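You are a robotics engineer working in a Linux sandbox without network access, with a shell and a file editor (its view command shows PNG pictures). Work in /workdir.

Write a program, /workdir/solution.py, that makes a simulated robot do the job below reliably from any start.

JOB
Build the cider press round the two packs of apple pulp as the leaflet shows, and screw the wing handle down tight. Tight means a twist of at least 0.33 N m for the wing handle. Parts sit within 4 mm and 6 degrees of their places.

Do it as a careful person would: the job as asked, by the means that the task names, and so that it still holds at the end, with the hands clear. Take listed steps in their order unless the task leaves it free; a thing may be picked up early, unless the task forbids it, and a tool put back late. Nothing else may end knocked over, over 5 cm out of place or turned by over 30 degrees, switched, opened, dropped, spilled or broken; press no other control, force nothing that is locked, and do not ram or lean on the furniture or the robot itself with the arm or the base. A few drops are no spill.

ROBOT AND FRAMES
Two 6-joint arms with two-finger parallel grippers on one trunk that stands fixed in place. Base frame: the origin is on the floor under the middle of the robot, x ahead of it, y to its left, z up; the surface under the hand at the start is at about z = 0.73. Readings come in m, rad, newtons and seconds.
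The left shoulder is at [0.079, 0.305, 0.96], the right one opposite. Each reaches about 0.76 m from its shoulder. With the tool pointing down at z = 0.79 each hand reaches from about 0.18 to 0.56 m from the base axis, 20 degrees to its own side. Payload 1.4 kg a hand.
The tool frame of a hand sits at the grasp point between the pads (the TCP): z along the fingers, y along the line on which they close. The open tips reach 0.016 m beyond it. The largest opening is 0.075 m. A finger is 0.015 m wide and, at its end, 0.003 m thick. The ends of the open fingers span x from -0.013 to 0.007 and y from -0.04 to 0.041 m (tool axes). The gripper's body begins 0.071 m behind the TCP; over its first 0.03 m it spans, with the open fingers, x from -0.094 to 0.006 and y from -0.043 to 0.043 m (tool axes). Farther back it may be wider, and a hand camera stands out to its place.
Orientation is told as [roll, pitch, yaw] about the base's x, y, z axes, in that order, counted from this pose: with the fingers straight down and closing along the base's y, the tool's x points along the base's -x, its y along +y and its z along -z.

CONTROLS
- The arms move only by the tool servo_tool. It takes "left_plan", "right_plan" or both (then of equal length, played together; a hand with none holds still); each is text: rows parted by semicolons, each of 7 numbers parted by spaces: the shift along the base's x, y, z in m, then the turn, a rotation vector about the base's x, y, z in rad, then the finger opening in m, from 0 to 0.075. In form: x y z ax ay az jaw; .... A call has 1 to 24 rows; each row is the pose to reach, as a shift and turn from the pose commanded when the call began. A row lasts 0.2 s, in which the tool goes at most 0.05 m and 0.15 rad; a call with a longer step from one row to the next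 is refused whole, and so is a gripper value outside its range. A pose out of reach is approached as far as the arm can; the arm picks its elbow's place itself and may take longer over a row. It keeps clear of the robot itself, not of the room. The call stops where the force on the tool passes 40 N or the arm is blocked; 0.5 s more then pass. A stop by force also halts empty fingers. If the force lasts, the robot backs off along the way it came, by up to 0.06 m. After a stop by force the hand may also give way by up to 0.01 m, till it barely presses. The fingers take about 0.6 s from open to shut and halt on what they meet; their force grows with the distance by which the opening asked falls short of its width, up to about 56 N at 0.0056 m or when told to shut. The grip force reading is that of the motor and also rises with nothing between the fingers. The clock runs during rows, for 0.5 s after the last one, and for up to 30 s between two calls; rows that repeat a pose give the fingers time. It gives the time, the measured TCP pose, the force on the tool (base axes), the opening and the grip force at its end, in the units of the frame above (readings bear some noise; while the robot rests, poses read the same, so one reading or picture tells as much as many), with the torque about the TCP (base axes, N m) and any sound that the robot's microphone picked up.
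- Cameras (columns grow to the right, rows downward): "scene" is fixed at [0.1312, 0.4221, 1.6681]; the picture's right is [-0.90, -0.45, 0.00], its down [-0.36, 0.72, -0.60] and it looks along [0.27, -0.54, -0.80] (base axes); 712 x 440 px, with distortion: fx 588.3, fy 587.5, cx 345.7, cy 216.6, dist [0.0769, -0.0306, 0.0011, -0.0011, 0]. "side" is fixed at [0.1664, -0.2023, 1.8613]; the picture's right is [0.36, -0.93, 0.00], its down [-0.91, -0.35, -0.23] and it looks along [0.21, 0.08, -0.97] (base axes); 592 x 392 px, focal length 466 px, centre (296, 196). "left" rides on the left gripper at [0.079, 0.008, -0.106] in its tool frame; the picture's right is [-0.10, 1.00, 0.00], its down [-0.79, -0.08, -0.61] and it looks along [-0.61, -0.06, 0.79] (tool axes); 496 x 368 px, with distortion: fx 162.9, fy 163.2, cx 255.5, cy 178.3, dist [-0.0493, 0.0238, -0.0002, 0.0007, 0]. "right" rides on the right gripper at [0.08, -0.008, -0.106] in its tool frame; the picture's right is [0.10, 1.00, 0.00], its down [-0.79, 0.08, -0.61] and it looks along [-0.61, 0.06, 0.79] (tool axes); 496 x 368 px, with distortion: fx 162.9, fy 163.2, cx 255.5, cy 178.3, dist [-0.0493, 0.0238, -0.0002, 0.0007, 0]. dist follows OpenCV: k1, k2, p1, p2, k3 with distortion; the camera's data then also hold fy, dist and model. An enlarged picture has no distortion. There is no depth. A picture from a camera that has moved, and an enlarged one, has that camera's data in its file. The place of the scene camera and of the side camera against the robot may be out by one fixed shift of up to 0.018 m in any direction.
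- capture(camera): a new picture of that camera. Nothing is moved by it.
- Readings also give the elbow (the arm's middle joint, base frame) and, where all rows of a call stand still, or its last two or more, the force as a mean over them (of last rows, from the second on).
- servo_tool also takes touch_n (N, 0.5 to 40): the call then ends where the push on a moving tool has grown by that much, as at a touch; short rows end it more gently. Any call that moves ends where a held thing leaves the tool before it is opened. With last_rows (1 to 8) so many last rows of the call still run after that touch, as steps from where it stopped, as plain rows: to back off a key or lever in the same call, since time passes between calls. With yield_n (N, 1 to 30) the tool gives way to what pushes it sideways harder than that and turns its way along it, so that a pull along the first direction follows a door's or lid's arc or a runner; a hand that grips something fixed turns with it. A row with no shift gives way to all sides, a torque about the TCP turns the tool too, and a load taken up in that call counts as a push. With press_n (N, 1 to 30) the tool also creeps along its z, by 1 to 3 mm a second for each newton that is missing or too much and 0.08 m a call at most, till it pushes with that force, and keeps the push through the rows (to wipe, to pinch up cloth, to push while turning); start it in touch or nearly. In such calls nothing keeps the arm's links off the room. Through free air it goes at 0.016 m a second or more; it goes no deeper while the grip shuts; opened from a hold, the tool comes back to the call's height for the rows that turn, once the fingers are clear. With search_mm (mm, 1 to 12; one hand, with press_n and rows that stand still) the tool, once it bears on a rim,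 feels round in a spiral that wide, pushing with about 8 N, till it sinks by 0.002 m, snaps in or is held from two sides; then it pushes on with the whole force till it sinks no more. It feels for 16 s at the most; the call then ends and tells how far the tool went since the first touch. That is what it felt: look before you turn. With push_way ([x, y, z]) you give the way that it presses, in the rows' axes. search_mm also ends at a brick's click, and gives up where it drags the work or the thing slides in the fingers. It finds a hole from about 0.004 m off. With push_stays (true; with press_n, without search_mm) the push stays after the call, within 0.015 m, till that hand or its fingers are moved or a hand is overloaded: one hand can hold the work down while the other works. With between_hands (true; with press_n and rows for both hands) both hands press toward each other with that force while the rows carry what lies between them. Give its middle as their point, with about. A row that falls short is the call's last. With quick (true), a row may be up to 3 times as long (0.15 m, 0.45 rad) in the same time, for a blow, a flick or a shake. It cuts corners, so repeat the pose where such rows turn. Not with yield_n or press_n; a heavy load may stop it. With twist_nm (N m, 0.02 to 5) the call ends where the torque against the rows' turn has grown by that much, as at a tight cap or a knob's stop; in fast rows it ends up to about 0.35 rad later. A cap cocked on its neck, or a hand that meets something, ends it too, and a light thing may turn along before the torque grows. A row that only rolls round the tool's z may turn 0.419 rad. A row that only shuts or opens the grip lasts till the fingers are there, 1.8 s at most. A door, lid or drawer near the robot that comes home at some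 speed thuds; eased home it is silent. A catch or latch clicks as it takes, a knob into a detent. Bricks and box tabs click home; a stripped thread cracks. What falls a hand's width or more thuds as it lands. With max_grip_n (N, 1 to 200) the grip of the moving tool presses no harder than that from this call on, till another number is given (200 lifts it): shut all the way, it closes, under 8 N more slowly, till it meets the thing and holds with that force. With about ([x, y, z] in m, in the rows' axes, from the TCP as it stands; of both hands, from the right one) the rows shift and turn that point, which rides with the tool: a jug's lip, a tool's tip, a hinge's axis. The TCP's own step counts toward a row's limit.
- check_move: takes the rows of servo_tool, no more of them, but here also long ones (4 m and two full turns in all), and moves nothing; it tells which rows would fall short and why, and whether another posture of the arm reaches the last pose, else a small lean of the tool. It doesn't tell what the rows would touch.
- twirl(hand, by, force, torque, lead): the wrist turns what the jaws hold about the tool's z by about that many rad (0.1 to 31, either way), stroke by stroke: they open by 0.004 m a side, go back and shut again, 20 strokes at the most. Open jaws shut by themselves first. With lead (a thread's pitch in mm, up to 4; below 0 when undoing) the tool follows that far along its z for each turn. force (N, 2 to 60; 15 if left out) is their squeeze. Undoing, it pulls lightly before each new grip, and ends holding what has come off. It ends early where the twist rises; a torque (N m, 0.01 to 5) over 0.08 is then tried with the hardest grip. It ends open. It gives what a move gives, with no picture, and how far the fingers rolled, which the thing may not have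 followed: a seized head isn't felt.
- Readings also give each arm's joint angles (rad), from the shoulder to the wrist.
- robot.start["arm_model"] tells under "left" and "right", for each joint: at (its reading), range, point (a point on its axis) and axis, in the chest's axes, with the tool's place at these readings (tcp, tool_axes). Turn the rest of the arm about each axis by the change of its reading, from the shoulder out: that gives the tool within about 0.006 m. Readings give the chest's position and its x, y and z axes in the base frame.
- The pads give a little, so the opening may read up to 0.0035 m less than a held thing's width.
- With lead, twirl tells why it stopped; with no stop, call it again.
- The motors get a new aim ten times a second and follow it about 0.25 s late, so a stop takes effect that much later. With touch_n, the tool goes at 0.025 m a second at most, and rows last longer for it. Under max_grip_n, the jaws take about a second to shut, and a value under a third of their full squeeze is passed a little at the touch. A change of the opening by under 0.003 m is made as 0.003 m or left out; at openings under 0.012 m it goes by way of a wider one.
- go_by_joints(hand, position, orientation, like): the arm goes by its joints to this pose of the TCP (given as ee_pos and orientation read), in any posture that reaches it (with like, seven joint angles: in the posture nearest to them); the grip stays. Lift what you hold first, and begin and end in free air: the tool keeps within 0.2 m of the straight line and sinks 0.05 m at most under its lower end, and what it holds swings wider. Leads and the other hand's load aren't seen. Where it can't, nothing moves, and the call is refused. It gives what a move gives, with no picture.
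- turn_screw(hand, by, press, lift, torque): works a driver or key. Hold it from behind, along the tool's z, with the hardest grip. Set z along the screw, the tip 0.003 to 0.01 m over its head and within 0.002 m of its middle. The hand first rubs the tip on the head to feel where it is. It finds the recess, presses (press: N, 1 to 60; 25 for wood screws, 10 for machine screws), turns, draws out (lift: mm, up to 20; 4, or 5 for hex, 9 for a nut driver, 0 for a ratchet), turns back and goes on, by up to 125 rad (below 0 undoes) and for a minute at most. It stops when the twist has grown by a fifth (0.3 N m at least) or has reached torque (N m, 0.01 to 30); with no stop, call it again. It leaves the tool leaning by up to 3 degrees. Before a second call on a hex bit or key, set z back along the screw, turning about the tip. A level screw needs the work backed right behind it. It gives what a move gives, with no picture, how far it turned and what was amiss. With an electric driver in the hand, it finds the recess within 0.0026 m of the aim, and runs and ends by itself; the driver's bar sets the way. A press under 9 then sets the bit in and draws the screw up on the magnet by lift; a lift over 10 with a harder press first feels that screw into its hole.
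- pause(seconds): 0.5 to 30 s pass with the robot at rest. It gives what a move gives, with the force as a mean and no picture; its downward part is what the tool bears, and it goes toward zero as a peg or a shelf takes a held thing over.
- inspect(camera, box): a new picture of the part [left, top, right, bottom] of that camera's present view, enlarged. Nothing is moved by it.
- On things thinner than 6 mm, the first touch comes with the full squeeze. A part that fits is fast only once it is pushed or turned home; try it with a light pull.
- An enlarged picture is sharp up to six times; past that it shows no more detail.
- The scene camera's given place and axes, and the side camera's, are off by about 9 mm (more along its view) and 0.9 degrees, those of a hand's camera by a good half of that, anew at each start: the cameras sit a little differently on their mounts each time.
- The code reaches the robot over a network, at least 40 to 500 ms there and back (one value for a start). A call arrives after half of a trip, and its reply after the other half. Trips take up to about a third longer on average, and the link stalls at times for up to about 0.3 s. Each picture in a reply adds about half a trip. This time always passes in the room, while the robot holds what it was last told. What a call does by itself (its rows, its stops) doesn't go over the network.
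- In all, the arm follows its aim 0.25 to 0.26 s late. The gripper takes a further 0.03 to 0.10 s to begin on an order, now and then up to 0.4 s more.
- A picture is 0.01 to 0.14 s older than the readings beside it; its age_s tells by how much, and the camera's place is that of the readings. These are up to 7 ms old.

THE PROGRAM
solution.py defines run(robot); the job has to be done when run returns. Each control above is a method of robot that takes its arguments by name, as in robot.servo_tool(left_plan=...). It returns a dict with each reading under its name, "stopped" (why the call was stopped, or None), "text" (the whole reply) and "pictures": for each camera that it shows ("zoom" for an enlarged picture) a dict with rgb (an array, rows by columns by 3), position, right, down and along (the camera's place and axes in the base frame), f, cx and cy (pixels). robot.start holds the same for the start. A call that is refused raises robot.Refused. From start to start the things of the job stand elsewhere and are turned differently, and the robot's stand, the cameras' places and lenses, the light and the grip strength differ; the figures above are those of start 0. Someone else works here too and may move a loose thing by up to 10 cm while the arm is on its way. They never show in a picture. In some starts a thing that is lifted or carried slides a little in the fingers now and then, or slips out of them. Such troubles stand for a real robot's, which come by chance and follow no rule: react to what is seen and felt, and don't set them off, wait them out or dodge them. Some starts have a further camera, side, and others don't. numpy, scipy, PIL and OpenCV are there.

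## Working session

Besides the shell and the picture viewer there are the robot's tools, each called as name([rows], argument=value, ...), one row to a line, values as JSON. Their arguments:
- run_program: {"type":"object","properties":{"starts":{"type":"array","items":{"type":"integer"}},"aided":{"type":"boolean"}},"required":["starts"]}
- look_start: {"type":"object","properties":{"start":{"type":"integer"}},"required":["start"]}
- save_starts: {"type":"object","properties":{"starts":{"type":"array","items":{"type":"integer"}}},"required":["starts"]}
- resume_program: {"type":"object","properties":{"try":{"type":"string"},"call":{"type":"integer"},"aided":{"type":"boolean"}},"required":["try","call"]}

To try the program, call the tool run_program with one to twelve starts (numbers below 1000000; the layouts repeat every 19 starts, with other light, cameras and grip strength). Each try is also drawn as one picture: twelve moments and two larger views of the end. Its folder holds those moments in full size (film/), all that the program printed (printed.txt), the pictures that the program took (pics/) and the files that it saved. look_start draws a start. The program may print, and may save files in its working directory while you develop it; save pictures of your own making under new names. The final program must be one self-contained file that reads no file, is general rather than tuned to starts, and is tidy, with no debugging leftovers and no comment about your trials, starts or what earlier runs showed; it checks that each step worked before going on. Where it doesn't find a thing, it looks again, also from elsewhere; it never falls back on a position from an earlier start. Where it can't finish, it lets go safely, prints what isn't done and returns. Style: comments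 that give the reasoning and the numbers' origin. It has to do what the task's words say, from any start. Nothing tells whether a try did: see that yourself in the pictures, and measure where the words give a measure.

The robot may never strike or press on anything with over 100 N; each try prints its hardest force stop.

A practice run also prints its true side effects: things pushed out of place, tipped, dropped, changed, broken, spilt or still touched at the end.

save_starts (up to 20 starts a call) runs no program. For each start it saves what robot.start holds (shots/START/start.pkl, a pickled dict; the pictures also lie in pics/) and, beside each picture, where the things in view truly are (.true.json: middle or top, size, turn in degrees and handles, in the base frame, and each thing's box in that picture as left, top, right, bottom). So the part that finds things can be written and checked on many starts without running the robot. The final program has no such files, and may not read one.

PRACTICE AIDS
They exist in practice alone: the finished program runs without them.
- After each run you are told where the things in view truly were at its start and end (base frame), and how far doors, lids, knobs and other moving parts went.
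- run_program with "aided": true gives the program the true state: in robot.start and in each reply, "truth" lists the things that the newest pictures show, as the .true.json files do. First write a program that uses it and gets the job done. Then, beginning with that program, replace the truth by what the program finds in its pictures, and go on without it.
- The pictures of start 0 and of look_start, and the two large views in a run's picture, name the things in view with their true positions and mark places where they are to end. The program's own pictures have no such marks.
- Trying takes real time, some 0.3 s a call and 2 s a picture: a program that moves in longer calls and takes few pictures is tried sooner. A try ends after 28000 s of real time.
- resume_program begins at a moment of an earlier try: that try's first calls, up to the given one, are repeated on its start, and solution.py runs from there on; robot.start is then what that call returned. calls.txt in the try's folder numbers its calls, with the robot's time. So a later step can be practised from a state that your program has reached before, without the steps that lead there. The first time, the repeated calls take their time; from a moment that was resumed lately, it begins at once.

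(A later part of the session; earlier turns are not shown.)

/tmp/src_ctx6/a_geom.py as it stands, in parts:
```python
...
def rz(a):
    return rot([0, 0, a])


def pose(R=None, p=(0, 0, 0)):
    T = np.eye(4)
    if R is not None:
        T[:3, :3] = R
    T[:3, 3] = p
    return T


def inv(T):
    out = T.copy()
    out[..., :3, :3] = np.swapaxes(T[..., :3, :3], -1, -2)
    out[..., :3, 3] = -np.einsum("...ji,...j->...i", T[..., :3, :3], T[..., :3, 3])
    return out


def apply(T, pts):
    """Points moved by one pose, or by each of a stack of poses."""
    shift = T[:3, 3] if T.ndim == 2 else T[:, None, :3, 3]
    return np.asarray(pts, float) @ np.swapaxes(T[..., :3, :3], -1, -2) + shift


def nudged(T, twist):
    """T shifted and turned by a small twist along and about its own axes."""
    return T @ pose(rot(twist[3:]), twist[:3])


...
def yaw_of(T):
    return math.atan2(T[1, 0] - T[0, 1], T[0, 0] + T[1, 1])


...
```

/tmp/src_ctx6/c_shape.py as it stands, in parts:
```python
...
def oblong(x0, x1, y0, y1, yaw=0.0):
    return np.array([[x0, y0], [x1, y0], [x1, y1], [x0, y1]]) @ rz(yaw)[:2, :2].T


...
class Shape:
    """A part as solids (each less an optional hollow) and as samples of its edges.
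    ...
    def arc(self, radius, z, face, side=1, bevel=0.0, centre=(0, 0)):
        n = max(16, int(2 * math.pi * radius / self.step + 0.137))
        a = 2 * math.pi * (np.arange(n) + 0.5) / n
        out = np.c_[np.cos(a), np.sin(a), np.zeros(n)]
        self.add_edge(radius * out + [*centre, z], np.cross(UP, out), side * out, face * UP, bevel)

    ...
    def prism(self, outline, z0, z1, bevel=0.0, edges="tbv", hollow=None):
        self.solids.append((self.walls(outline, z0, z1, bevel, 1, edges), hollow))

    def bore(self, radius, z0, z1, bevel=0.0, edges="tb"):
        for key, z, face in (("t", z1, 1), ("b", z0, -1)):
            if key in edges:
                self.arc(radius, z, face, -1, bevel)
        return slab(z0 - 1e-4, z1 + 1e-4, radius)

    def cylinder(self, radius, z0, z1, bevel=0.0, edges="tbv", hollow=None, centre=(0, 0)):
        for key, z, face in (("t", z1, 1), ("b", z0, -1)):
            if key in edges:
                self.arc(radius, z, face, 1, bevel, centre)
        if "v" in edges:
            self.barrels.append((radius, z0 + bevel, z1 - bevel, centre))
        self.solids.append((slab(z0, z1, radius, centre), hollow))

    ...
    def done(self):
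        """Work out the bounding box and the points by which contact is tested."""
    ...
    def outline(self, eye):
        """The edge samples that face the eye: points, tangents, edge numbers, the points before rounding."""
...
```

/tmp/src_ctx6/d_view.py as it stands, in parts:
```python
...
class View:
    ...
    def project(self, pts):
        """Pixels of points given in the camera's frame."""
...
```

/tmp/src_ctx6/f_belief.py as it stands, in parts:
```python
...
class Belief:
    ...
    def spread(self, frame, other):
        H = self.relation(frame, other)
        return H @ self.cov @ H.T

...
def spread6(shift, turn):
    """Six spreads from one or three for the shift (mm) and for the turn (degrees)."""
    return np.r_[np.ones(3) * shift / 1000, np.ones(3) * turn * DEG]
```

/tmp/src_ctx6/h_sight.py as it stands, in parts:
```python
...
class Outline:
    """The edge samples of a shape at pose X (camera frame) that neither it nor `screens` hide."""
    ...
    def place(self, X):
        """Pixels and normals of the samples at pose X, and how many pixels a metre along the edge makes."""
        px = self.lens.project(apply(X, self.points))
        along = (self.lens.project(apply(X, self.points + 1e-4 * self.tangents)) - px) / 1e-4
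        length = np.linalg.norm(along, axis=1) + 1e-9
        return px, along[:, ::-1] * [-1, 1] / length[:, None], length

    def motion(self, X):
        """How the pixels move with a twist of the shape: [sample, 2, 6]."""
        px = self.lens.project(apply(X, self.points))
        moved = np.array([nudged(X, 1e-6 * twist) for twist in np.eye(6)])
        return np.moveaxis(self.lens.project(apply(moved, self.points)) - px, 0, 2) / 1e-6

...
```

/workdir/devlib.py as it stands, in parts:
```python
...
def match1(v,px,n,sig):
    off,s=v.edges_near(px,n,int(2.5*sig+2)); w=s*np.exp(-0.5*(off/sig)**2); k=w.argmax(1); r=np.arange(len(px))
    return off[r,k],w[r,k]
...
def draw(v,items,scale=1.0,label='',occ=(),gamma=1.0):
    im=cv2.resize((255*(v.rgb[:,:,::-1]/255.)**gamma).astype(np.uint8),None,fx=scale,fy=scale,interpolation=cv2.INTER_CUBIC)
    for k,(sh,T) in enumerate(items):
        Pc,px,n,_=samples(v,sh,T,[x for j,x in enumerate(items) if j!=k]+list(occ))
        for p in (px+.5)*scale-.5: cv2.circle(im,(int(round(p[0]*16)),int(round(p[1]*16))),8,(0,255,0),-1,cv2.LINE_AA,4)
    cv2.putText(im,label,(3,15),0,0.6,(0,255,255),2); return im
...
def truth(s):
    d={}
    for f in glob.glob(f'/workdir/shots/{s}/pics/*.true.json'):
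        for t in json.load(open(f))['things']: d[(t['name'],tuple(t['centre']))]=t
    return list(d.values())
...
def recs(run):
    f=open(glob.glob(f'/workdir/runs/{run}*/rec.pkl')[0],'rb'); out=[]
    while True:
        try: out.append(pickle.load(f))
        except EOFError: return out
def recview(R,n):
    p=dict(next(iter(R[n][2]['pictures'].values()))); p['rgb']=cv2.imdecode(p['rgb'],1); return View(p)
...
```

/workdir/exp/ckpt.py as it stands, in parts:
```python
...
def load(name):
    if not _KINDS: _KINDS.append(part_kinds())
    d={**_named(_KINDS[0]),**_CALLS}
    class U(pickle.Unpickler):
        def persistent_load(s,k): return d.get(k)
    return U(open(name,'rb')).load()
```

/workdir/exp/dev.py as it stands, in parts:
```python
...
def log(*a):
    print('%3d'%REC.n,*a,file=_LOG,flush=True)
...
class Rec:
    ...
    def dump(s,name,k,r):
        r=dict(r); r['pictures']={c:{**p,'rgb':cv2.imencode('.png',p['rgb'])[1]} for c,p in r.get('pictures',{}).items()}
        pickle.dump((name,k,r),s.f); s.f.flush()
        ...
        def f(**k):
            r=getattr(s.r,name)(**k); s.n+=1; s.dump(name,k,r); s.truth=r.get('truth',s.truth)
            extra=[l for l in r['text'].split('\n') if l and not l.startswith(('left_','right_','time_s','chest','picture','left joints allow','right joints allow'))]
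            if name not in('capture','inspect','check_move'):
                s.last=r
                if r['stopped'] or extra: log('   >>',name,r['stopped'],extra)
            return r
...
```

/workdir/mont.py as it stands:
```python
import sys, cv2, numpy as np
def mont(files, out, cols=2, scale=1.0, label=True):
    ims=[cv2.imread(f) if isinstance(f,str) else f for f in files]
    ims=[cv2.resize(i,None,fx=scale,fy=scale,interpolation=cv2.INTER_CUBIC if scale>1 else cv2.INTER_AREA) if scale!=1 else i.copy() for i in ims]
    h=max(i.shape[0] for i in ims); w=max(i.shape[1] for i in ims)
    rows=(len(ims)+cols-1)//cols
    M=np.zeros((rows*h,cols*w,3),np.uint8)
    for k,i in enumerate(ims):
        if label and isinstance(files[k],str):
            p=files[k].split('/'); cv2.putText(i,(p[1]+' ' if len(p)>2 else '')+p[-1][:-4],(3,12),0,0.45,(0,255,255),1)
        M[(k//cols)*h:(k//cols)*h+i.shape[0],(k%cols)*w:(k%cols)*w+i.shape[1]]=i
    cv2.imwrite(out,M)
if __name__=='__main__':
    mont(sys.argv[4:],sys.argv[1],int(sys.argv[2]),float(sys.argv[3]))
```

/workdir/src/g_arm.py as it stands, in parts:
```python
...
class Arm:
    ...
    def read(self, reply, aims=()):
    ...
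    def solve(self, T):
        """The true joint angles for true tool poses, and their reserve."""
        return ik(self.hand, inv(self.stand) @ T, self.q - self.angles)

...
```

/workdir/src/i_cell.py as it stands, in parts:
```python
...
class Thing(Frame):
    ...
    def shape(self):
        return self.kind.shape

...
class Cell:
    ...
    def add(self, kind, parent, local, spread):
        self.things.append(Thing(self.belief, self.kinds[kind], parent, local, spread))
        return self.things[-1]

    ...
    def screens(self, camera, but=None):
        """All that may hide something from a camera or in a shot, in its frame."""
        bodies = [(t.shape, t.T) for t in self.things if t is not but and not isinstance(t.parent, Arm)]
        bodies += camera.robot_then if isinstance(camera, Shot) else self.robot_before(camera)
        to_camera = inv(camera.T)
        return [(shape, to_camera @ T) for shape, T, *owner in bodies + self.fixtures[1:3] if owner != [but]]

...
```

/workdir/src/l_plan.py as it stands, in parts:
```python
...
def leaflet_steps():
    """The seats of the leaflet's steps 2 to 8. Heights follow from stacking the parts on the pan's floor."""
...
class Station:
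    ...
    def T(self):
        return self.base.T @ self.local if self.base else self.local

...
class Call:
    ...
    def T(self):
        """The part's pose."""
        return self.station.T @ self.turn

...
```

resume_program(try="027_start20", call=751)

```text
start 20: the program ran to its end; ended at 1339 s after 99 calls; force stops 0; side effects: none; picture: runs/028_start20/film.png
truly, at the start (base frame, m): press pan middle [0.422, -0.007, 0.838], turned -80.0 degrees; oak stave middle [0.565, 0.328, 0.796], turned -91.0 degrees; oak stave middle [0.564, 0.238, 0.796], turned -91.0 degrees; oak stave middle [0.51, 0.328, 0.796], turned -91.0 degrees; oak stave middle [0.509, 0.238, 0.796], turned -91.0 degrees; oak stave middle [0.455, 0.329, 0.796], turned -91.0 degrees; oak stave middle [0.454, 0.239, 0.796], turned -91.0 degrees; oak stave middle [0.4, 0.329, 0.796], turned -91.0 degrees; oak stave middle [0.399, 0.239, 0.796], turned -91.0 degrees; pack of apple pulp middle [0.327, 0.394, 0.786], turned 158.0 degrees; half round plate middle [0.398, -0.256, 0.757], turned -87.0 degrees; pack of apple pulp middle [0.324, 0.204, 0.786], turned 127.0 degrees; half round plate middle [0.405, -0.368, 0.757], turned -87.0 degrees; basket hoop middle [0.513, -0.275, 0.759], turned -87.0 degrees; bridge block middle [0.537, -0.387, 0.751], turned -87.0 degrees; thrust collar middle [0.297, -0.377, 0.745], turned -26.0 degrees
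truly, at the end (base frame, m): press pan middle [0.422, -0.007, 0.838], turned -80.0 degrees; oak stave middle [0.382, -0.038, 0.817], turned -57.0 degrees; oak stave middle [0.374, 0.009, 0.817], turned -102.0 degrees; oak stave middle [0.401, 0.047, 0.817], turned -148.0 degrees; oak stave middle [0.421, -0.065, 0.817], turned -12.0 degrees; oak stave middle [0.487, 0.029, 0.817], turned 123.0 degrees; oak stave middle [0.448, 0.055, 0.817], turned 168.0 degrees; oak stave middle [0.494, -0.018, 0.817], turned -102.0 degrees; oak stave middle [0.467, -0.056, 0.817], turned -147.0 degrees; pack of apple pulp middle [0.406, -0.005, 0.807], turned 100.0 degrees; half round plate middle [0.405, -0.01, 0.872], turned 98.0 degrees; pack of apple pulp middle [0.46, 0.002, 0.807], turned -80.0 degrees; half round plate middle [0.463, -0.001, 0.872], turned -81.0 degrees; basket hoop middle [0.436, -0.005, 0.881], turned -79.0 degrees; bridge block middle [0.435, -0.005, 0.903], turned -83.0 degrees; thrust collar middle [0.434, -0.004, 0.922], turned 150.0 degrees
```

```bash
cd /workdir; ./lg 028_start20 'shove|twist|push|>>|Error' | cut -c1-170
```

```text
752 shove start wing yaw -98.6 z 197.9 q [0.56] pan [432.7  -5.1 729.6] 10.23 tilt 0.07
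752 push dir vs way 43.04
756 shove 2 angle 193.5 r 39.5 dr 0.3 dz 1.4 Fread [-1.5  2.2  1.1] Fdefl [-0.2 -2.5 -1.1] res [-0.03  0.04 -0.07  0.    0.01  0.02]
757 shove 4 angle 192.6 r 39.4 dr 0.1 dz 1.4 Fread [0.5 3.3 1.6] Fdefl [-0.2 -4.3 -1.7] res [-0.18 -0.19  0.34 -0.01  0.02  0.05]
758 shove 5 angle 189.5 r 40.2 dr 1.0 dz 1.6 Fread [-0.4  4.2  1.1] Fdefl [-0.1 -5.1 -2.1] res [ 0.04 -0.14  0.25 -0.01  0.    0.03]
759 shove 6 angle 188.4 r 40.1 dr 0.9 dz 1.4 Fread [-0.1  6.1  1.8] Fdefl [-0.5 -6.  -2.6] res [ 0.2   0.12 -0.21  0.01 -0.01  0.01]
760 shove 7 angle 187.4 r 39.9 dr 0.8 dz 1.4 Fread [0.5 7.5 2.6] Fdefl [-0.7 -7.  -3. ] res [ 0.29 -0.03  0.04 -0.   -0.02 -0.01]
761 shove 8 angle 185.9 r 39.9 dr 0.9 dz 1.5 Fread [-0.4  7.1  2.9] Fdefl [-0.7 -7.9 -3.4] res [ 0.36  0.09 -0.17  0.   -0.02  0.02]
763 shove wing yaw -103.1 z 197.9 q [0.53, 0.6] pan [432.8  -5.1 729.6] 10.20 tilt 0.09
764 shove 9 angle 185.5 r 39.8 dr 1.0 dz 1.2 Fread [1.4 9.9 1.6] Fdefl [-1.  -8.8 -3.8] res [ 0.53  0.23 -0.4   0.01 -0.03 -0.  ]
765 shove 10 angle 184.7 r 39.4 dr 0.6 dz 1.3 Fread [ 2.2 10.3  2.3] Fdefl [-1.  -9.8 -4.1] res [ 0.51  0.15 -0.27  0.01 -0.03  0.02]
766 shove 11 angle 183.0 r 39.4 dr 0.6 dz 1.3 Fread [0.  9.5 4.8] Fdefl [ -0.9 -10.9  -4.5] res [ 0.44  0.05 -0.1   0.   -0.02  0.03]
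767 shove 12 angle 182.1 r 39.3 dr 0.7 dz 1.4 Fread [0.2 9.  5.7] Fdefl [ -1.  -11.8  -4.9] res [ 0.44  0.23 -0.41  0.01 -0.02  0.03]
769 shove wing yaw -106.7 z 197.9 q [0.55, 0.63] pan [432.7  -5.1 729.5] 10.18 tilt 0.11
770 shove 13 angle 181.1 r 39.3 dr 0.7 dz 1.5 Fread [ 1.  10.4  5. ] Fdefl [ -1.  -12.8  -5.3] res [ 0.39  0.36 -0.63  0.02 -0.02  0.02]
771 shove 14 angle 180.8 r 39.0 dr 0.5 dz 1.4 Fread [-0.  10.7  4.5] Fdefl [ -1.2 -13.7  -5.7] res [ 0.53  0.51 -0.9   0.02 -0.03  0.02]
772 shove wing yaw -107.9 z 197.9 q [0.57] pan [432.6  -5.  729.6] 10.18 tilt 0.14
773 shove 15 angle 179.6 r 39.1 dr 0.4 dz 1.3 Fread [ 1.2 14.6  5.1] Fdefl [ -1.1 -14.8  -6.1] res [ 0.48  0.28 -0.49  0.01 -0.02  0.03]
774 shove 16 angle 179.0 r 38.9 dr 0.3 dz 1.3 Fread [ 0.6 14.5  4.1] Fdefl [ -1.3 -15.7  -6.5] res [ 0.6   0.46 -0.8   0.02 -0.03  0.03]
775 shove wing yaw -109.1 z 198.0 q [0.57] pan [432.5  -5.  729.7] 10.18 tilt 0.19
779 shove end wing yaw -109.4 z 198.0 q [0.59] pan [432.5  -5.  729.6] 10.17 tilt 0.13
779 twist [ 0.43 -0.  ] e22 o22 d0 c0.1
794 twist 1.0 asked 1.20 felt 0.24 defl 0.79 Keff 43 [ 0.36 -0.2   0.34 -0.4  -1.23 -0.63] F [ 2.4  2.9 -0.5] gap 29.5
795 twist 2.2 asked 1.20 felt 0.35 defl 0.70 Keff 42  F [0.8 2.6 0.7] gap 29.5
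796 twist 3.7 asked 1.20 felt 0.36 defl 0.64 Keff 41  F [1.4 1.2 0.2] gap 29.5
797 twist wing yaw 70.3 z 197.9 q [0.58] pan [432.5  -5.  729.6] 10.17 tilt 0.12
798 twist 5.1 asked 1.20 felt 0.37 defl 0.67 Keff 40  F [1.9 1.9 0.2] gap 29.5
799 twist 6.3 asked 1.20 felt 0.34 defl 0.86 Keff 38  F [1.2 2.  0.6] gap 29.5
800 twist 7.6 asked 1.20 felt 0.16 defl 0.78 Keff 38  F [-1.3  3.1  1.9] gap 29.3
801 twist wing yaw 69.6 z 197.9 q [0.57] pan [432.5  -5.  729.7] 10.17 tilt 0.13
802 twist 9.0 asked 1.20 felt 0.08 defl 0.64 Keff 37  F [1.2 2.8 0.2] gap 29.3
803 twist 10.4 asked 1.20 felt 0.24 defl 0.54 Keff 36  F [0.5 3.4 1. ] gap 29.2
804 twist 12.1 asked 1.20 felt 0.18 defl 0.46 Keff 35  F [1.7 1.5 0.5] gap 29.2
805 twist wing yaw 69.3 z 198.0 q [0.57] pan [432.4  -5.  729.7] 10.17 tilt 0.14
806 twist 13.9 asked 1.20 felt 0.21 defl 0.44 Keff 35  F [ 2.4  2.1 -0.9] gap 29.0
807 twist 15.1 asked 1.20 felt 0.39 defl 0.74 Keff 34  F [0.8 1.3 0.1] gap 29.0
808 twist 16.1 asked 1.20 felt 0.49 defl 0.86 Keff 34  F [ 2.5 -0.2 -0.5] gap 29.0
809 twist wing yaw 67.9 z 198.0 q [0.58] pan [432.4  -5.  729.7] 10.16 tilt 0.17
810 twist 17.0 asked 1.20 felt 0.53 defl 0.90 Keff 34  F [1.9 0.3 1.3] gap 29.0
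811 twist 17.7 asked 1.20 felt 0.52 defl 0.99 Keff 33  F [0.3 1.  2.8] gap 29.0
812 twist 18.2 asked 1.20 felt 0.52 defl 1.05 Keff 33  F [0.5 2.4 0.8] gap 29.0
813 twist wing yaw 65.8 z 198.0 q [0.57] pan [432.3  -4.9 729.8] 10.15 tilt 0.21
814 twist 19.0 asked 1.20 felt 0.53 defl 0.96 Keff 33  F [ 2.9 -0.4  0.5] gap 29.0
815 twist 19.6 asked 1.20 felt 0.56 defl 1.04 Keff 33  F [3.2 0.4 0.5] gap 29.0
816 twist 20.3 asked 1.20 felt 0.59 defl 0.97 Keff 33  F [ 1.2 -0.1 -0.1] gap 29.0
817 twist wing yaw 63.5 z 198.0 q [0.59] pan [432.3  -4.9 729.9] 10.14 tilt 0.23
818 twist 21.6 asked 1.50 felt 0.71 defl 0.98 Keff 33  F [ 4.  -1.1  0.8] gap 29.0
819 twist 22.4 asked 1.50 felt 0.79 defl 1.27 Keff 34  F [3.1 0.5 0.2] gap 29.0
820 twist 23.2 asked 1.50 felt 0.76 defl 1.28 Keff 34  F [ 4.4 -1.9 -1.1] gap 29.0
821 twist wing yaw 60.6 z 198.1 q [0.59] pan [432.3  -4.8 729.9] 10.12 tilt 0.25
822 twist 24.2 asked 1.80 felt 0.88 defl 1.50 Keff 34  F [ 4.9 -1.2  0. ] gap 29.0
823 twist 25.2 asked 1.80 felt 0.92 defl 1.50 Keff 34  F [ 4.2 -1.9 -0.2] gap 29.0
824 twist 26.0 asked 1.80 felt 0.94 defl 1.64 Keff 34  F [1.9 0.9 0.6] gap 29.0
826 twist wing yaw 60.7 z 197.7 q [0.46, 0.46] pan [431.7  -4.7 729.1] 10.11 tilt 0.12
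830 twist end wing yaw 57.6 z 197.7 q [0.63] pan [431.7  -4.5 729.1] 10.10 tilt 0.10
831 push dir vs way 19.2
835 shove 2 angle 175.2 r 38.6 dr 1.0 dz -2.1 Fread [-0.2  2.4  0. ] Fdefl [-0.2 -2.7 -0.5] res [ 0.16  0.12 -0.2   0.01 -0.02 -0.04]
836 shove 4 angle 174.3 r 39.1 dr 1.0 dz -2.1 Fread [-1.   2.6  0.8] Fdefl [ 0.1 -3.9 -0.1] res [-0.15 -0.13  0.22 -0.01  0.01  0.  ]
837 shove 6 angle 173.8 r 39.0 dr 0.9 dz -1.9 Fread [ 0.7  7.  -0.3] Fdefl [-0.1 -5.7 -0.4] res [-0.17  0.05 -0.08  0.    0.01  0.02]
838 shove 8 angle 173.3 r 39.1 dr 1.0 dz -1.8 Fread [-0.6  5.7  1.2] Fdefl [-0.3 -7.7 -0.7] res [-0.11  0.05 -0.09  0.    0.01  0.02]
839 shove wing yaw 58.0 z 197.7 q [0.66] pan [431.8  -4.4 729.2] 10.10 tilt 0.11
840 shove 10 angle 171.8 r 39.5 dr 1.4 dz -1.5 Fread [-0.5  8.8  0.4] Fdefl [-0.1 -9.4 -1. ] res [-0.    0.44 -0.77  0.02  0.01  0.02]
841 shove 12 angle 170.9 r 39.4 dr 1.5 dz -1.2 Fread [0.6 9.8 2.8] Fdefl [ -0.5 -11.7  -1.5] res [-0.11  0.23 -0.41  0.01  0.01  0.03]
842 shove wing yaw 58.5 z 197.8 q [0.58] pan [432.1  -4.6 729.4] 10.11 tilt 0.13
843 shove 14 angle 170.2 r 39.3 dr 1.8 dz -1.1 Fread [ 2.1 13.6  1.3] Fdefl [ -0.7 -13.6  -1.9] res [-0.1   0.38 -0.67  0.02  0.01  0.03]
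844 shove wing yaw 58.2 z 197.9 q [0.65] pan [432.   -4.7 729.5] 10.10 tilt 0.12
845 shove 16 angle 169.5 r 39.3 dr 1.8 dz -1.2 Fread [ 0.4 14.4  2.6] Fdefl [ -0.9 -15.6  -2.2] res [-0.07  0.42 -0.75  0.02  0.01  0.03]
846 shove wing yaw 58.0 z 197.9 q [0.66] pan [432.   -4.6 729.6] 10.10 tilt 0.16
850 shove end wing yaw 58.7 z 197.9 q [0.57] pan [432.   -4.8 729.7] 10.11 tilt 0.09
```

```bash
cd /workdir && ls runs/027_start31/ck[45]*; cat > /tmp/q3.py <<'EOF'
exec(open('/workdir/devlib.py').read())
R=recs('027_start31')
w,steps=load('runs/027_start31/ck527.pkl'); c=w.cell
cam=c.cameras['right']; v=recview(R,506)
hoop=[t for t in c.things if t.name=='hoop'][0]; seat=leaflet_steps()[2][0]
items=[(t.shape,inv(cam.T)@t.T) for t in c.things if t.fitted or t is c.pan]+[(hoop.shape,inv(cam.T)@c.pan.T@seat.local)]
a=draw(v,items,2,'right 506 model at seat',gamma=0.7); b=cv2.imread('runs/027_start31/ov/0506.jpg'); b=cv2.resize(b,a.shape[1::-1])
cv2.imwrite('/tmp/a.png',np.hstack([a,b])); print(cam.T[:3,3],c.pan.T[:3,3],v.focal, R[506][1], c.arms['right'].q)
print(np.sqrt(np.diag(c.belief.spread(c.pan,cam)))*1000)
EOF
python3 /tmp/q3.py
```

```text
runs/027_start31/ck402.pkl
runs/027_start31/ck474.pkl
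runs/027_start31/ck527.pkl
runs/027_start31/ck58.pkl
[ 0.291  -0.1751  1.2648] [0.4536 0.1423 0.7302] [863.2 863.2] {'camera': 'right', 'box': [218, 45, 307, 112]} [-0.0366 -0.1725  0.1353 -0.2398  0.7563 -1.6377]
[0.0678 0.1037 0.0816 0.4343 0.3618 1.4485]
```

View /tmp/a.png

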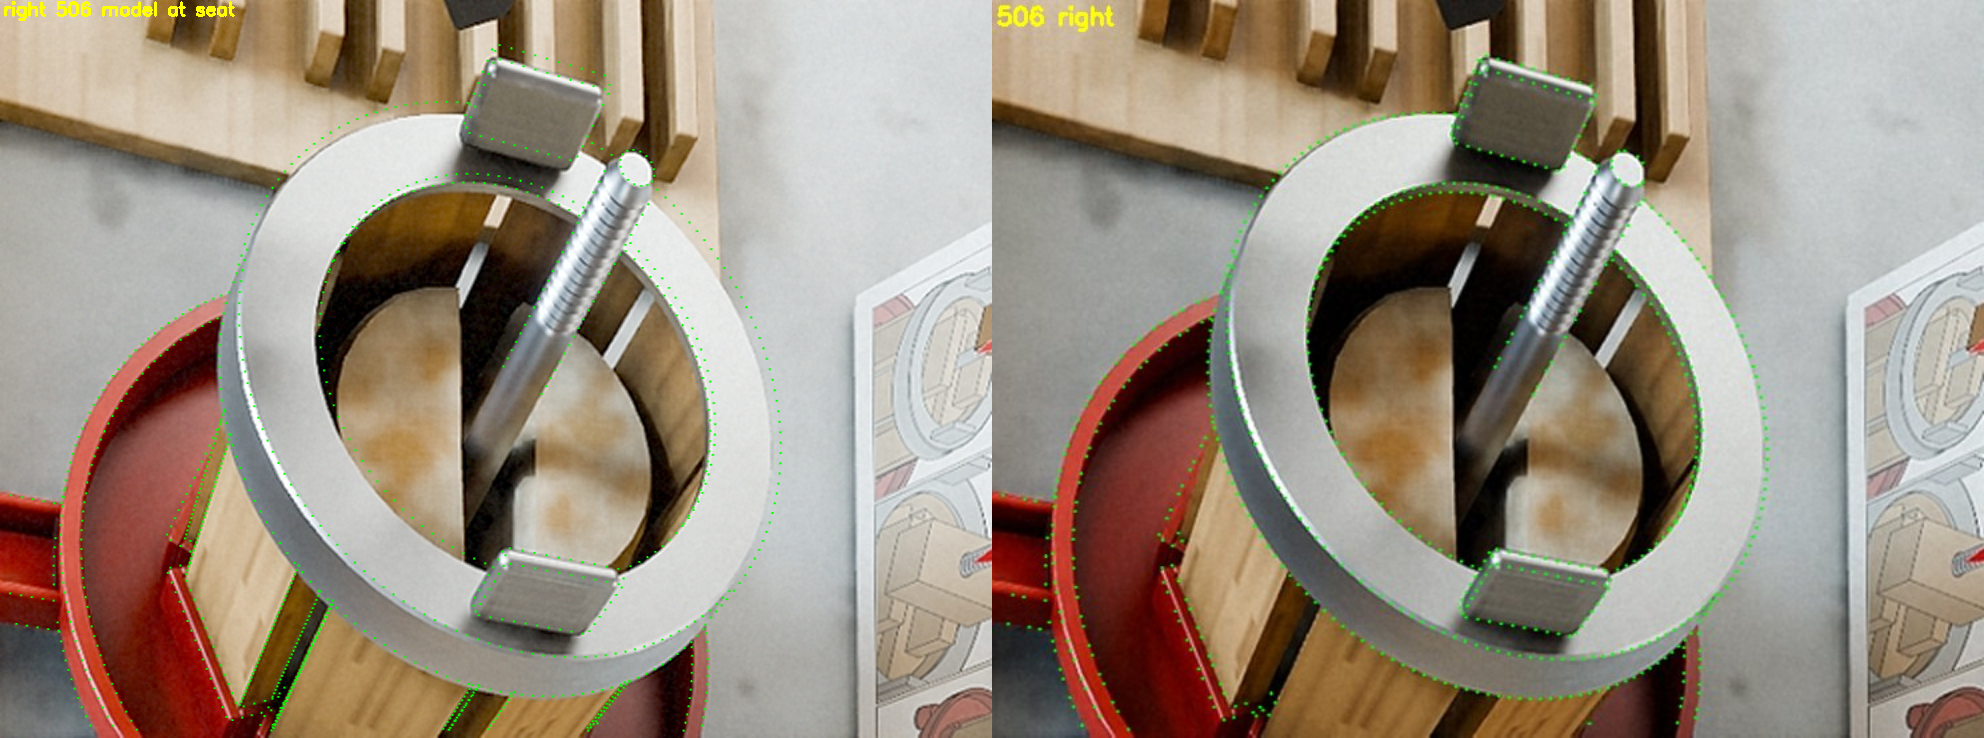

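```bash
cd /workdir && python3 - <<'EOF'
exec(open('/workdir/devlib.py').read())
for s in (2,5,12):
  seen=set()
  for t in truth(s):
    if t['name'] not in seen: seen.add(t['name']); print(s,t['name'],{k:v for k,v in t.items() if k in('size','yaw','centre')})
EOF
for s in 20 21 25 27 28 32; do grep -E "see.*hoop" runs/027_start$s/log.txt | awk '{print $4,$6,$7,$8,$9,$10,$11,$12,$13}' | tail -7 | tr '\n' ';' | cut -c1-330; echo; done
```

```text
2 press pan {'centre': [0.496, -0.132, 0.838], 'size': [0.214, 0.239, 0.216], 'yaw': -95.0}
2 oak stave {'centre': [0.617, 0.254, 0.796], 'size': [0.042, 0.011, 0.115], 'yaw': -86.0}
2 pack of apple pulp {'centre': [0.403, 0.276, 0.786], 'size': [0.095, 0.04, 0.094], 'yaw': 105.0}
2 half round plate {'centre': [0.456, -0.339, 0.757], 'size': [0.102, 0.044, 0.037], 'yaw': -93.0}
2 basket hoop {'centre': [0.568, -0.372, 0.759], 'size': [0.153, 0.153, 0.041], 'yaw': -93.0}
2 bridge block {'centre': [0.579, -0.486, 0.751], 'size': [0.036, 0.092, 0.024], 'yaw': -93.0}
2 thrust collar {'centre': [0.377, -0.466, 0.746], 'size': [0.038, 0.038, 0.014], 'yaw': -93.0}
5 press pan {'centre': [0.461, -0.006, 0.838], 'size': [0.214, 0.239, 0.216], 'yaw': -102.0}
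5 oak stave {'centre': [0.617, 0.333, 0.796], 'size': [0.042, 0.011, 0.115], 'yaw': -95.0}
5 pack of apple pulp {'centre': [0.386, 0.372, 0.786], 'size': [0.095, 0.04, 0.094], 'yaw': -4.0}
5 half round plate {'centre': [0.442, -0.241, 0.757], 'size': [0.102, 0.044, 0.037], 'yaw': -90.0}
5 basket hoop {'centre': [0.556, -0.267, 0.759], 'size': [0.153, 0.153, 0.041], 'yaw': -90.0}
5 bridge block {'centre': [0.573, -0.38, 0.751], 'size': [0.036, 0.092, 0.024], 'yaw': -90.0}
5 thrust collar {'centre': [0.371, -0.371, 0.746], 'size': [0.038, 0.038, 0.014], 'yaw': -90.0}
12 press pan {'centre': [0.443, 0.144, 0.838], 'size': [0.214, 0.239, 0.216], 'yaw': -90.0}
12 oak stave {'centre': [0.563, 0.474, 0.796], 'size': [0.042, 0.011, 0.115], 'yaw': -91.0}
12 pack of apple pulp {'centre': [0.321, 0.492, 0.786], 'size': [0.095, 0.04, 0.094], 'yaw': 88.0}
12 half round plate {'centre': [0.401, -0.083, 0.757], 'size': [0.102, 0.044, 0.037], 'yaw': -91.0}
12 basket hoop {'centre': [0.514, -0.111, 0.759], 'size': [0.153, 0.153, 0.041], 'yaw': -91.0}
12 bridge block {'centre': [0.529, -0.225, 0.751], 'size': [0.036, 0.092, 0.024], 'yaw': -91.0}
12 thrust collar {'centre': [0.318, -0.128, 0.746], 'size': [0.038, 0.038, 0.014], 'yaw': 92.0}
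right q0.55 n72 s0 [-0.4 -0.2 0.3] [ 0.01;right q0.62 n74 s11 [-7.4 0.1 0.7] [-0.1 -0.01;scene q0.59 n81 s5 [4.1 0.1 0.1] [-0. 0.4;left q0.57 n78 s10 [-1.9 2.6 -0.6] [-0.24 -0.34;scene q0.54 n79 s13 [ 0.4 -1.5 1.1] [;left q0.61 n79 s1 [ 0.7 1.1 -1.7] [-0.25;scene q0.49 n80 s3 [ 0.2 -0.5 0.1] [0.03;

scene q0.57 n50 s7 [ 3.5 -1.6 -0.3] [;side q0.26 n44 s0 [-0. -0. 0.2] [ 0.09;left q0.52 n62 s12 [-1.1 3.5 1. ] [-0.05;left q0.58 n75 s2 [-1. 1.3 -0.2] [-0.11 0.23;scene q0.59 n50 s3 [ 0.3 -0.6 0.2] [;left q0.60 n80 s1 [ 0.1 0.5 -1.5] [-0.18;scene q0.60 n64 s3 [ 0.2 -0.6 0. ];

left q0.55 n75 s2 [-0.1 0.1 -0.2] [0.05 0.66;right q0.60 n76 s8 [-0.6 2.8 -0.8] [ 0.02;side q0.42 n39 s0 [-0.3 -0. -0. ] [;right q0.60 n80 s3 [ 0.4 1.5 -3. ];side q0.28 n48 s1 [-0.3 -0.6 0.7] [-0.12 0.08;scene q0.18 n40 s0 [ 0.2 -0. 0.1] [-0.02;left q0.60 n79 s0 [ 0.2 -2.6 1.7] [-0.09;

right q0.61 n72 s0 [-0.4 0.1 0.1] [-0.15 -0.06;scene q0.59 n71 s9 [ 4.4 -0.6 -0.5] [0.45;side q0.26 n40 s1 [-0.4 0.2 0.4] [0.07 0.06;left q0.55 n67 s11 [-2.4 2.6 1. ] [-0.18;left q0.57 n76 s3 [-0.4 1.6 -0.7] [ 0.02;scene q0.44 n71 s3 [ 0.5 -0.5 0.8] [-0.05;left q0.61 n78 s1 [ 0.2 1.5 -1.5] [-0.05;

right q0.61 n75 s1 [-0.3 -0.6 0.6] [-0.19 0.;right q0.60 n68 s0 [-1. -0.1 0.8] [-0.09 0.13;left q0.56 n43 s4 [1.4 2.1 1.1] [-0.06 0.36;left q0.56 n75 s0 [ 0. 0.2 -0. ];side q0.48 n35 s2 [ 0.1 -0.7 0.4] [-0.12;left q0.57 n78 s1 [ 0.8 1.1 -0.8] [-0.22;side q0.52 n42 s1 [ 0.1 0.1 -0.3] [-0.;

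side q0.52 n62 s4 [-0.2 1.2 0.4] [ 0.21;right q0.58 n76 s7 [ 0. 2.2 -1.6] [-0.38;scene q0.34 n35 s4 [-0.2 -1.1 0.9] [-0. 0.08;side q0.56 n62 s2 [-0.1 -0.9 0.3] [-0.02 -0.05;right q0.60 n79 s1 [ 0.3 1.6 -0.9] [-0.59;scene q0.27 n51 s3 [-0.2 -0.7 0.5] [-0.04 0.21;side q0.59 n63 s3 [-0.1 -0.8 0.3] [-0.05 -0.02;
```

```bash
cd /workdir && cat > /tmp/q4.py <<'EOF'
exec(open('/workdir/devlib.py').read())
import re
data=[]
for run in ['027_start%d'%s for s in (20,21,25,27,28,32)]:
    L=open(glob.glob('runs/'+run+'/log.txt')[0]).read(); m=re.findall(r'(\d+) SEATED hoop',L)
    if not m: continue
    n=int(m[-1]); R=recs(run); w,_=load('runs/%s/ck%d.pkl'%(run,n)); c=w.cell
    hoop=[t for t in c.things if t.name=='hoop'][0]
    k=n; obs=[]
    while R[k][0]=='inspect':
        cam=c.cameras[R[k][1]['camera']]; obs.append((cam.name,recview(R,k),cam.T.copy(),c.screens(cam,hoop))); k-=1
    T=hoop.T.copy(); T=pose(rz(yaw_of(T)),[*T[:2,3],c.pan.T[2,3]+0.130]); data.append([T,obs])
pickle.dump([[T,[(n,v.rgb) for n,v,_,_ in obs]] for T,obs in data],open('/tmp/hoopd.pkl','wb'))
def make(P):
    s=Shape(0.003); s.arc(P['rb'],0,-1)
    s.cylinder(P['rt'],0,P['h'],P['bev'],'tv',s.bore(P['ri'],P['lip'],P['h'],0.0003))
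    for a in (0,math.pi): s.prism(oblong(-P['tw'],P['tw'],P['t0'],P['t1'],a),P['h'],P['th'],0.0012)
    return s.done()
P=dict(rb=.0765,rt=.076,h=.018,bev=.003,ri=.0548,lip=.015,tw=.0158,t0=.0638,t1=.0684,th=.041)
free=['rt','h','bev','ri','lip','tw','t0','t1','th']; P0=dict(P)
from scipy.spatial import cKDTree
for it,sig in enumerate((4,3,2,1.5,1.2,1.2,1.2)):
    sh=make(P); shs=[make({**P,k:P[k]+2e-5}) for k in free]; A=np.eye(len(free))/0.002**2; b=-np.array([P[k]-P0[k] for k in free])/0.002**2; keep=[]; qs=[]
    for d in data:
        H=np.diag(1/spread6([2,2,.05],[.05,.05,3])**2); B=np.zeros((6,len(free))); g=np.zeros(6)
        for name,v,C,scr in d[1]:
            X=inv(C)@d[0]; o=Outline(v,sh,X,scr,2000); px,n,_=o.place(X); J=np.einsum('nij,ni->nj',o.motion(X),n); r,wt=match1(v,px,n,sig); qs.append(wt.mean()); wt=wt*o.share/sig**2
            eye=inv(X)[:3,3]; K=[]
            for s2 in shs:
                Q=s2.outline(eye)[0]; dd,j=cKDTree(Q).query(o.points); K.append(np.where(dd<2e-4,((v.project(apply(X,Q[j]))-px)*n).sum(1)/2e-5,0))
            K=np.array(K).T; H+=J.T@(J*wt[:,None]); B+=J.T@(K*wt[:,None]); g+=J.T@(wt*r); A+=K.T@(K*wt[:,None]); b+=K.T@(wt*r)
        Hi=np.linalg.inv(H); A-=B.T@Hi@B; b-=B.T@Hi@g; keep.append((d,Hi,B,g))
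    x=np.linalg.solve(A,b)
    for k,e in zip(free,x): P[k]+=e
    for d,Hi,B,g in keep: d[0]=nudged(d[0],Hi@(g-B@x))
    print(' '.join('%s=%.1f(%.1f)'%(k,P[k]*1000,s*1000) for k,s in zip(free,np.sqrt(np.diag(np.linalg.inv(A))))),'q %.3f'%np.mean(qs))
ims=[]
for d in data[:3]:
    for name,v,C,scr in d[1][:2]:
        ims.append(cv2.resize(draw(v,[(make(P),inv(C)@d[0])],2,name,scr,0.7),(900,640)))
cv2.imwrite('/tmp/a.png',np.vstack([np.hstack(ims[:2]),np.hstack(ims[2:4])]))
EOF
python3 /tmp/q4.py
```

```text
rt=75.2(0.2) h=17.2(0.2) bev=2.5(0.9) ri=54.8(0.1) lip=15.3(0.4) tw=15.7(0.3) t0=63.5(0.3) t1=67.9(0.2) th=40.8(0.3) q 0.699
rt=75.0(0.2) h=17.1(0.2) bev=2.5(0.6) ri=54.8(0.1) lip=15.3(0.3) tw=15.7(0.2) t0=63.3(0.2) t1=67.8(0.2) th=40.8(0.2) q 0.732
rt=75.1(0.1) h=17.1(0.1) bev=2.6(0.5) ri=54.8(0.1) lip=15.3(0.2) tw=15.7(0.1) t0=63.3(0.1) t1=67.7(0.1) th=40.8(0.2) q 0.684
rt=75.1(0.1) h=17.1(0.1) bev=2.7(0.4) ri=54.8(0.1) lip=15.1(0.2) tw=15.7(0.1) t0=63.2(0.1) t1=67.7(0.1) th=40.9(0.1) q 0.629
rt=75.3(0.1) h=17.1(0.1) bev=2.9(0.3) ri=54.8(0.0) lip=14.8(0.2) tw=15.7(0.1) t0=63.2(0.1) t1=67.7(0.1) th=40.9(0.1) q 0.578
rt=75.4(0.1) h=17.1(0.1) bev=3.1(0.3) ri=54.8(0.0) lip=14.5(0.2) tw=15.7(0.1) t0=63.2(0.1) t1=67.6(0.1) th=40.9(0.1) q 0.589
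rt=75.5(0.1) h=17.1(0.1) bev=3.2(0.3) ri=54.8(0.0) lip=14.4(0.1) tw=15.7(0.1) t0=63.2(0.1) t1=67.6(0.1) th=40.9(0.1) q 0.599
```

View /tmp/a.png

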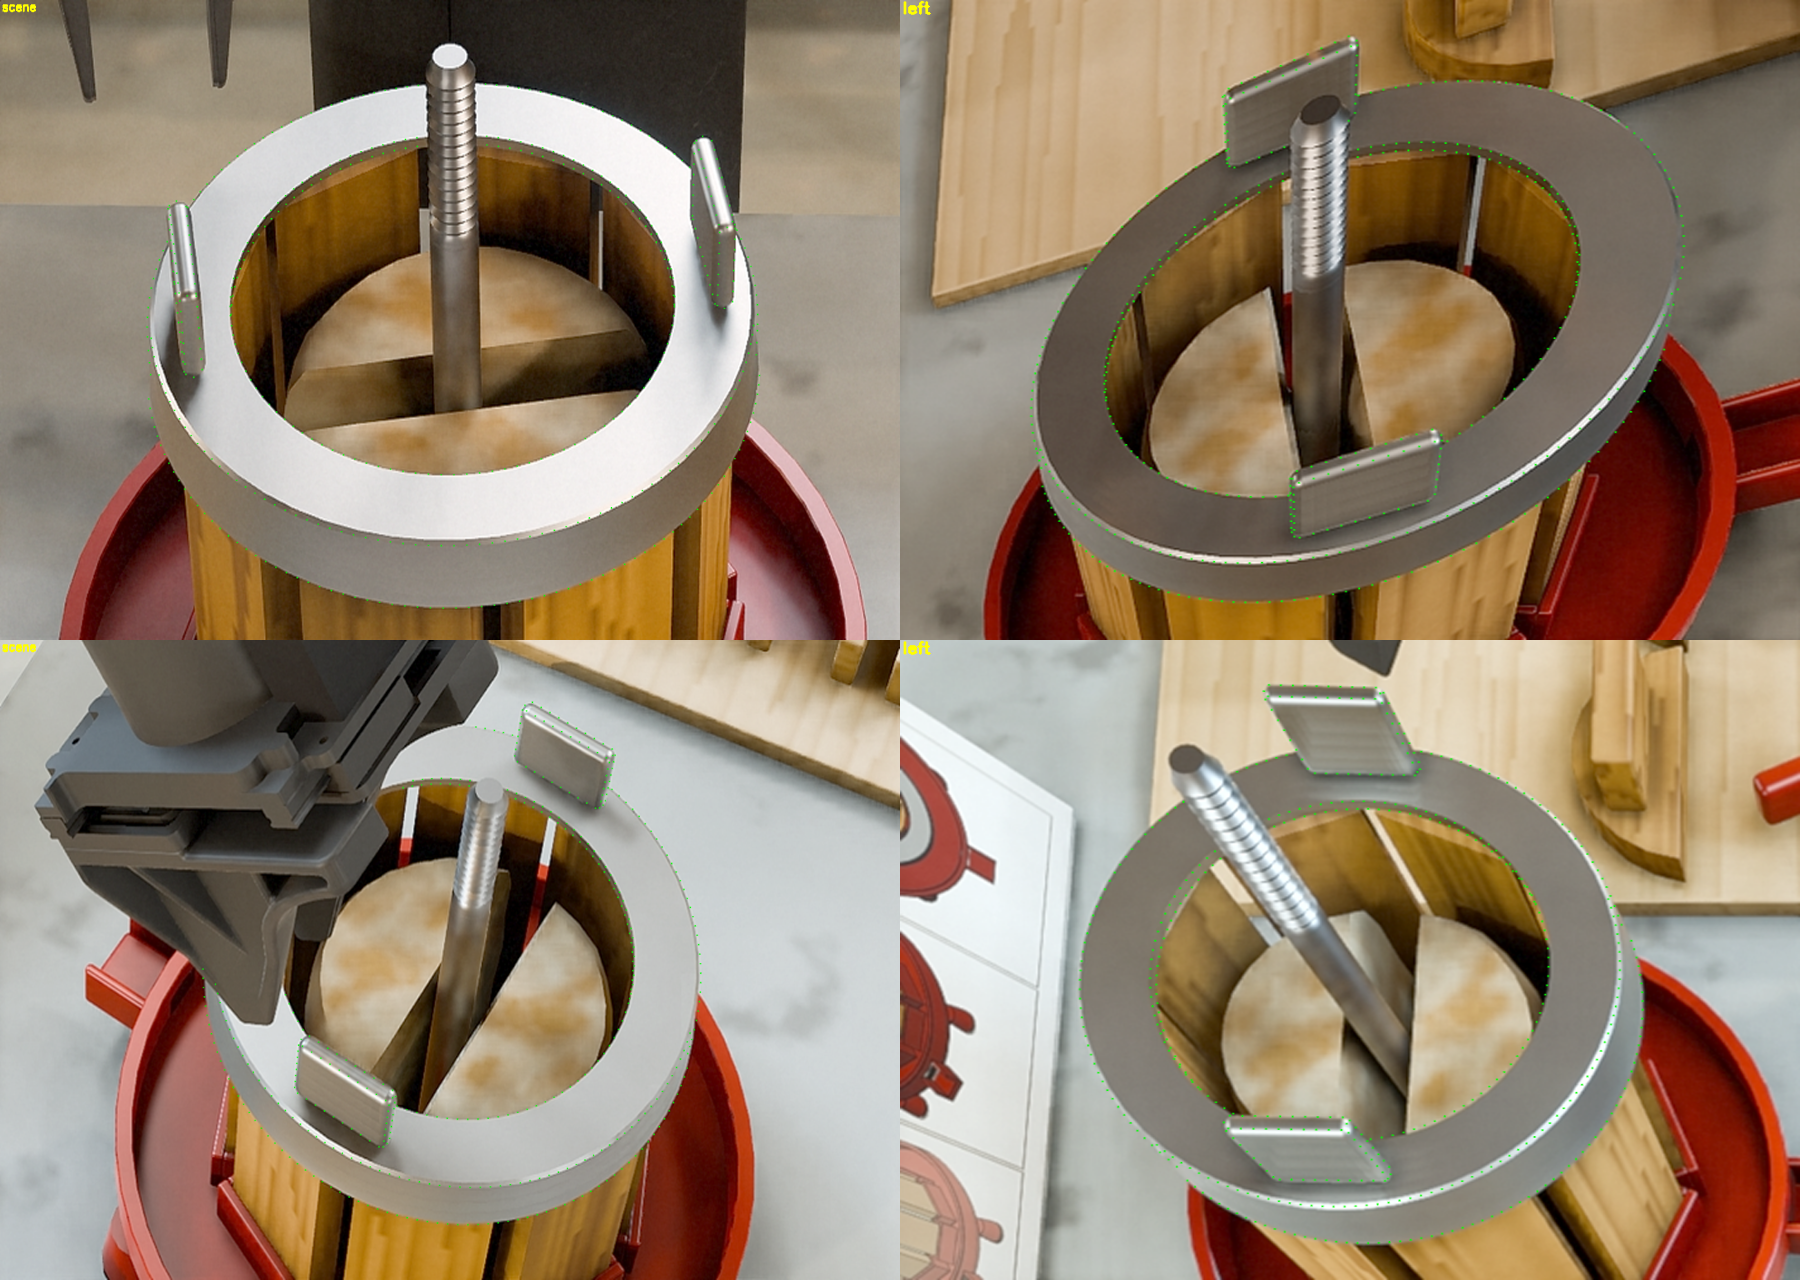

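```bash
cd /workdir && sed -i "s/s.cylinder(P\['rt'\],0,P\['h'\],P\['bev'\],'tv',/s.arc(P['rt'],P['h'],1,1,P['bev']); s.cylinder(P['rm'],0,P['h'],0.002,'v',/; s/P=dict(rb=.0765,rt=.076,h=.018,bev=.003,/P=dict(rb=.0765,rm=.0757,rt=.0747,h=.0175,bev=.001,/; s/free=\['rt','h','bev',/free=['rb','rm','rt','h','bev',/; s/spread6(\[2,2,.05\]/spread6([2,2,.3]/" /tmp/q4.py && python3 /tmp/q4.py | tail -2
```

```text
rb=76.2(0.1) rm=75.8(0.2) rt=73.6(0.1) h=17.3(0.1) bev=-0.1(0.3) ri=54.8(0.0) lip=15.5(0.2) tw=15.7(0.1) t0=63.2(0.1) t1=67.5(0.1) th=41.2(0.1) q 0.659
rb=76.2(0.1) rm=75.9(0.2) rt=73.6(0.1) h=17.3(0.1) bev=-0.2(0.3) ri=54.8(0.0) lip=15.4(0.2) tw=15.7(0.1) t0=63.2(0.1) t1=67.4(0.1) th=41.2(0.1) q 0.662
```

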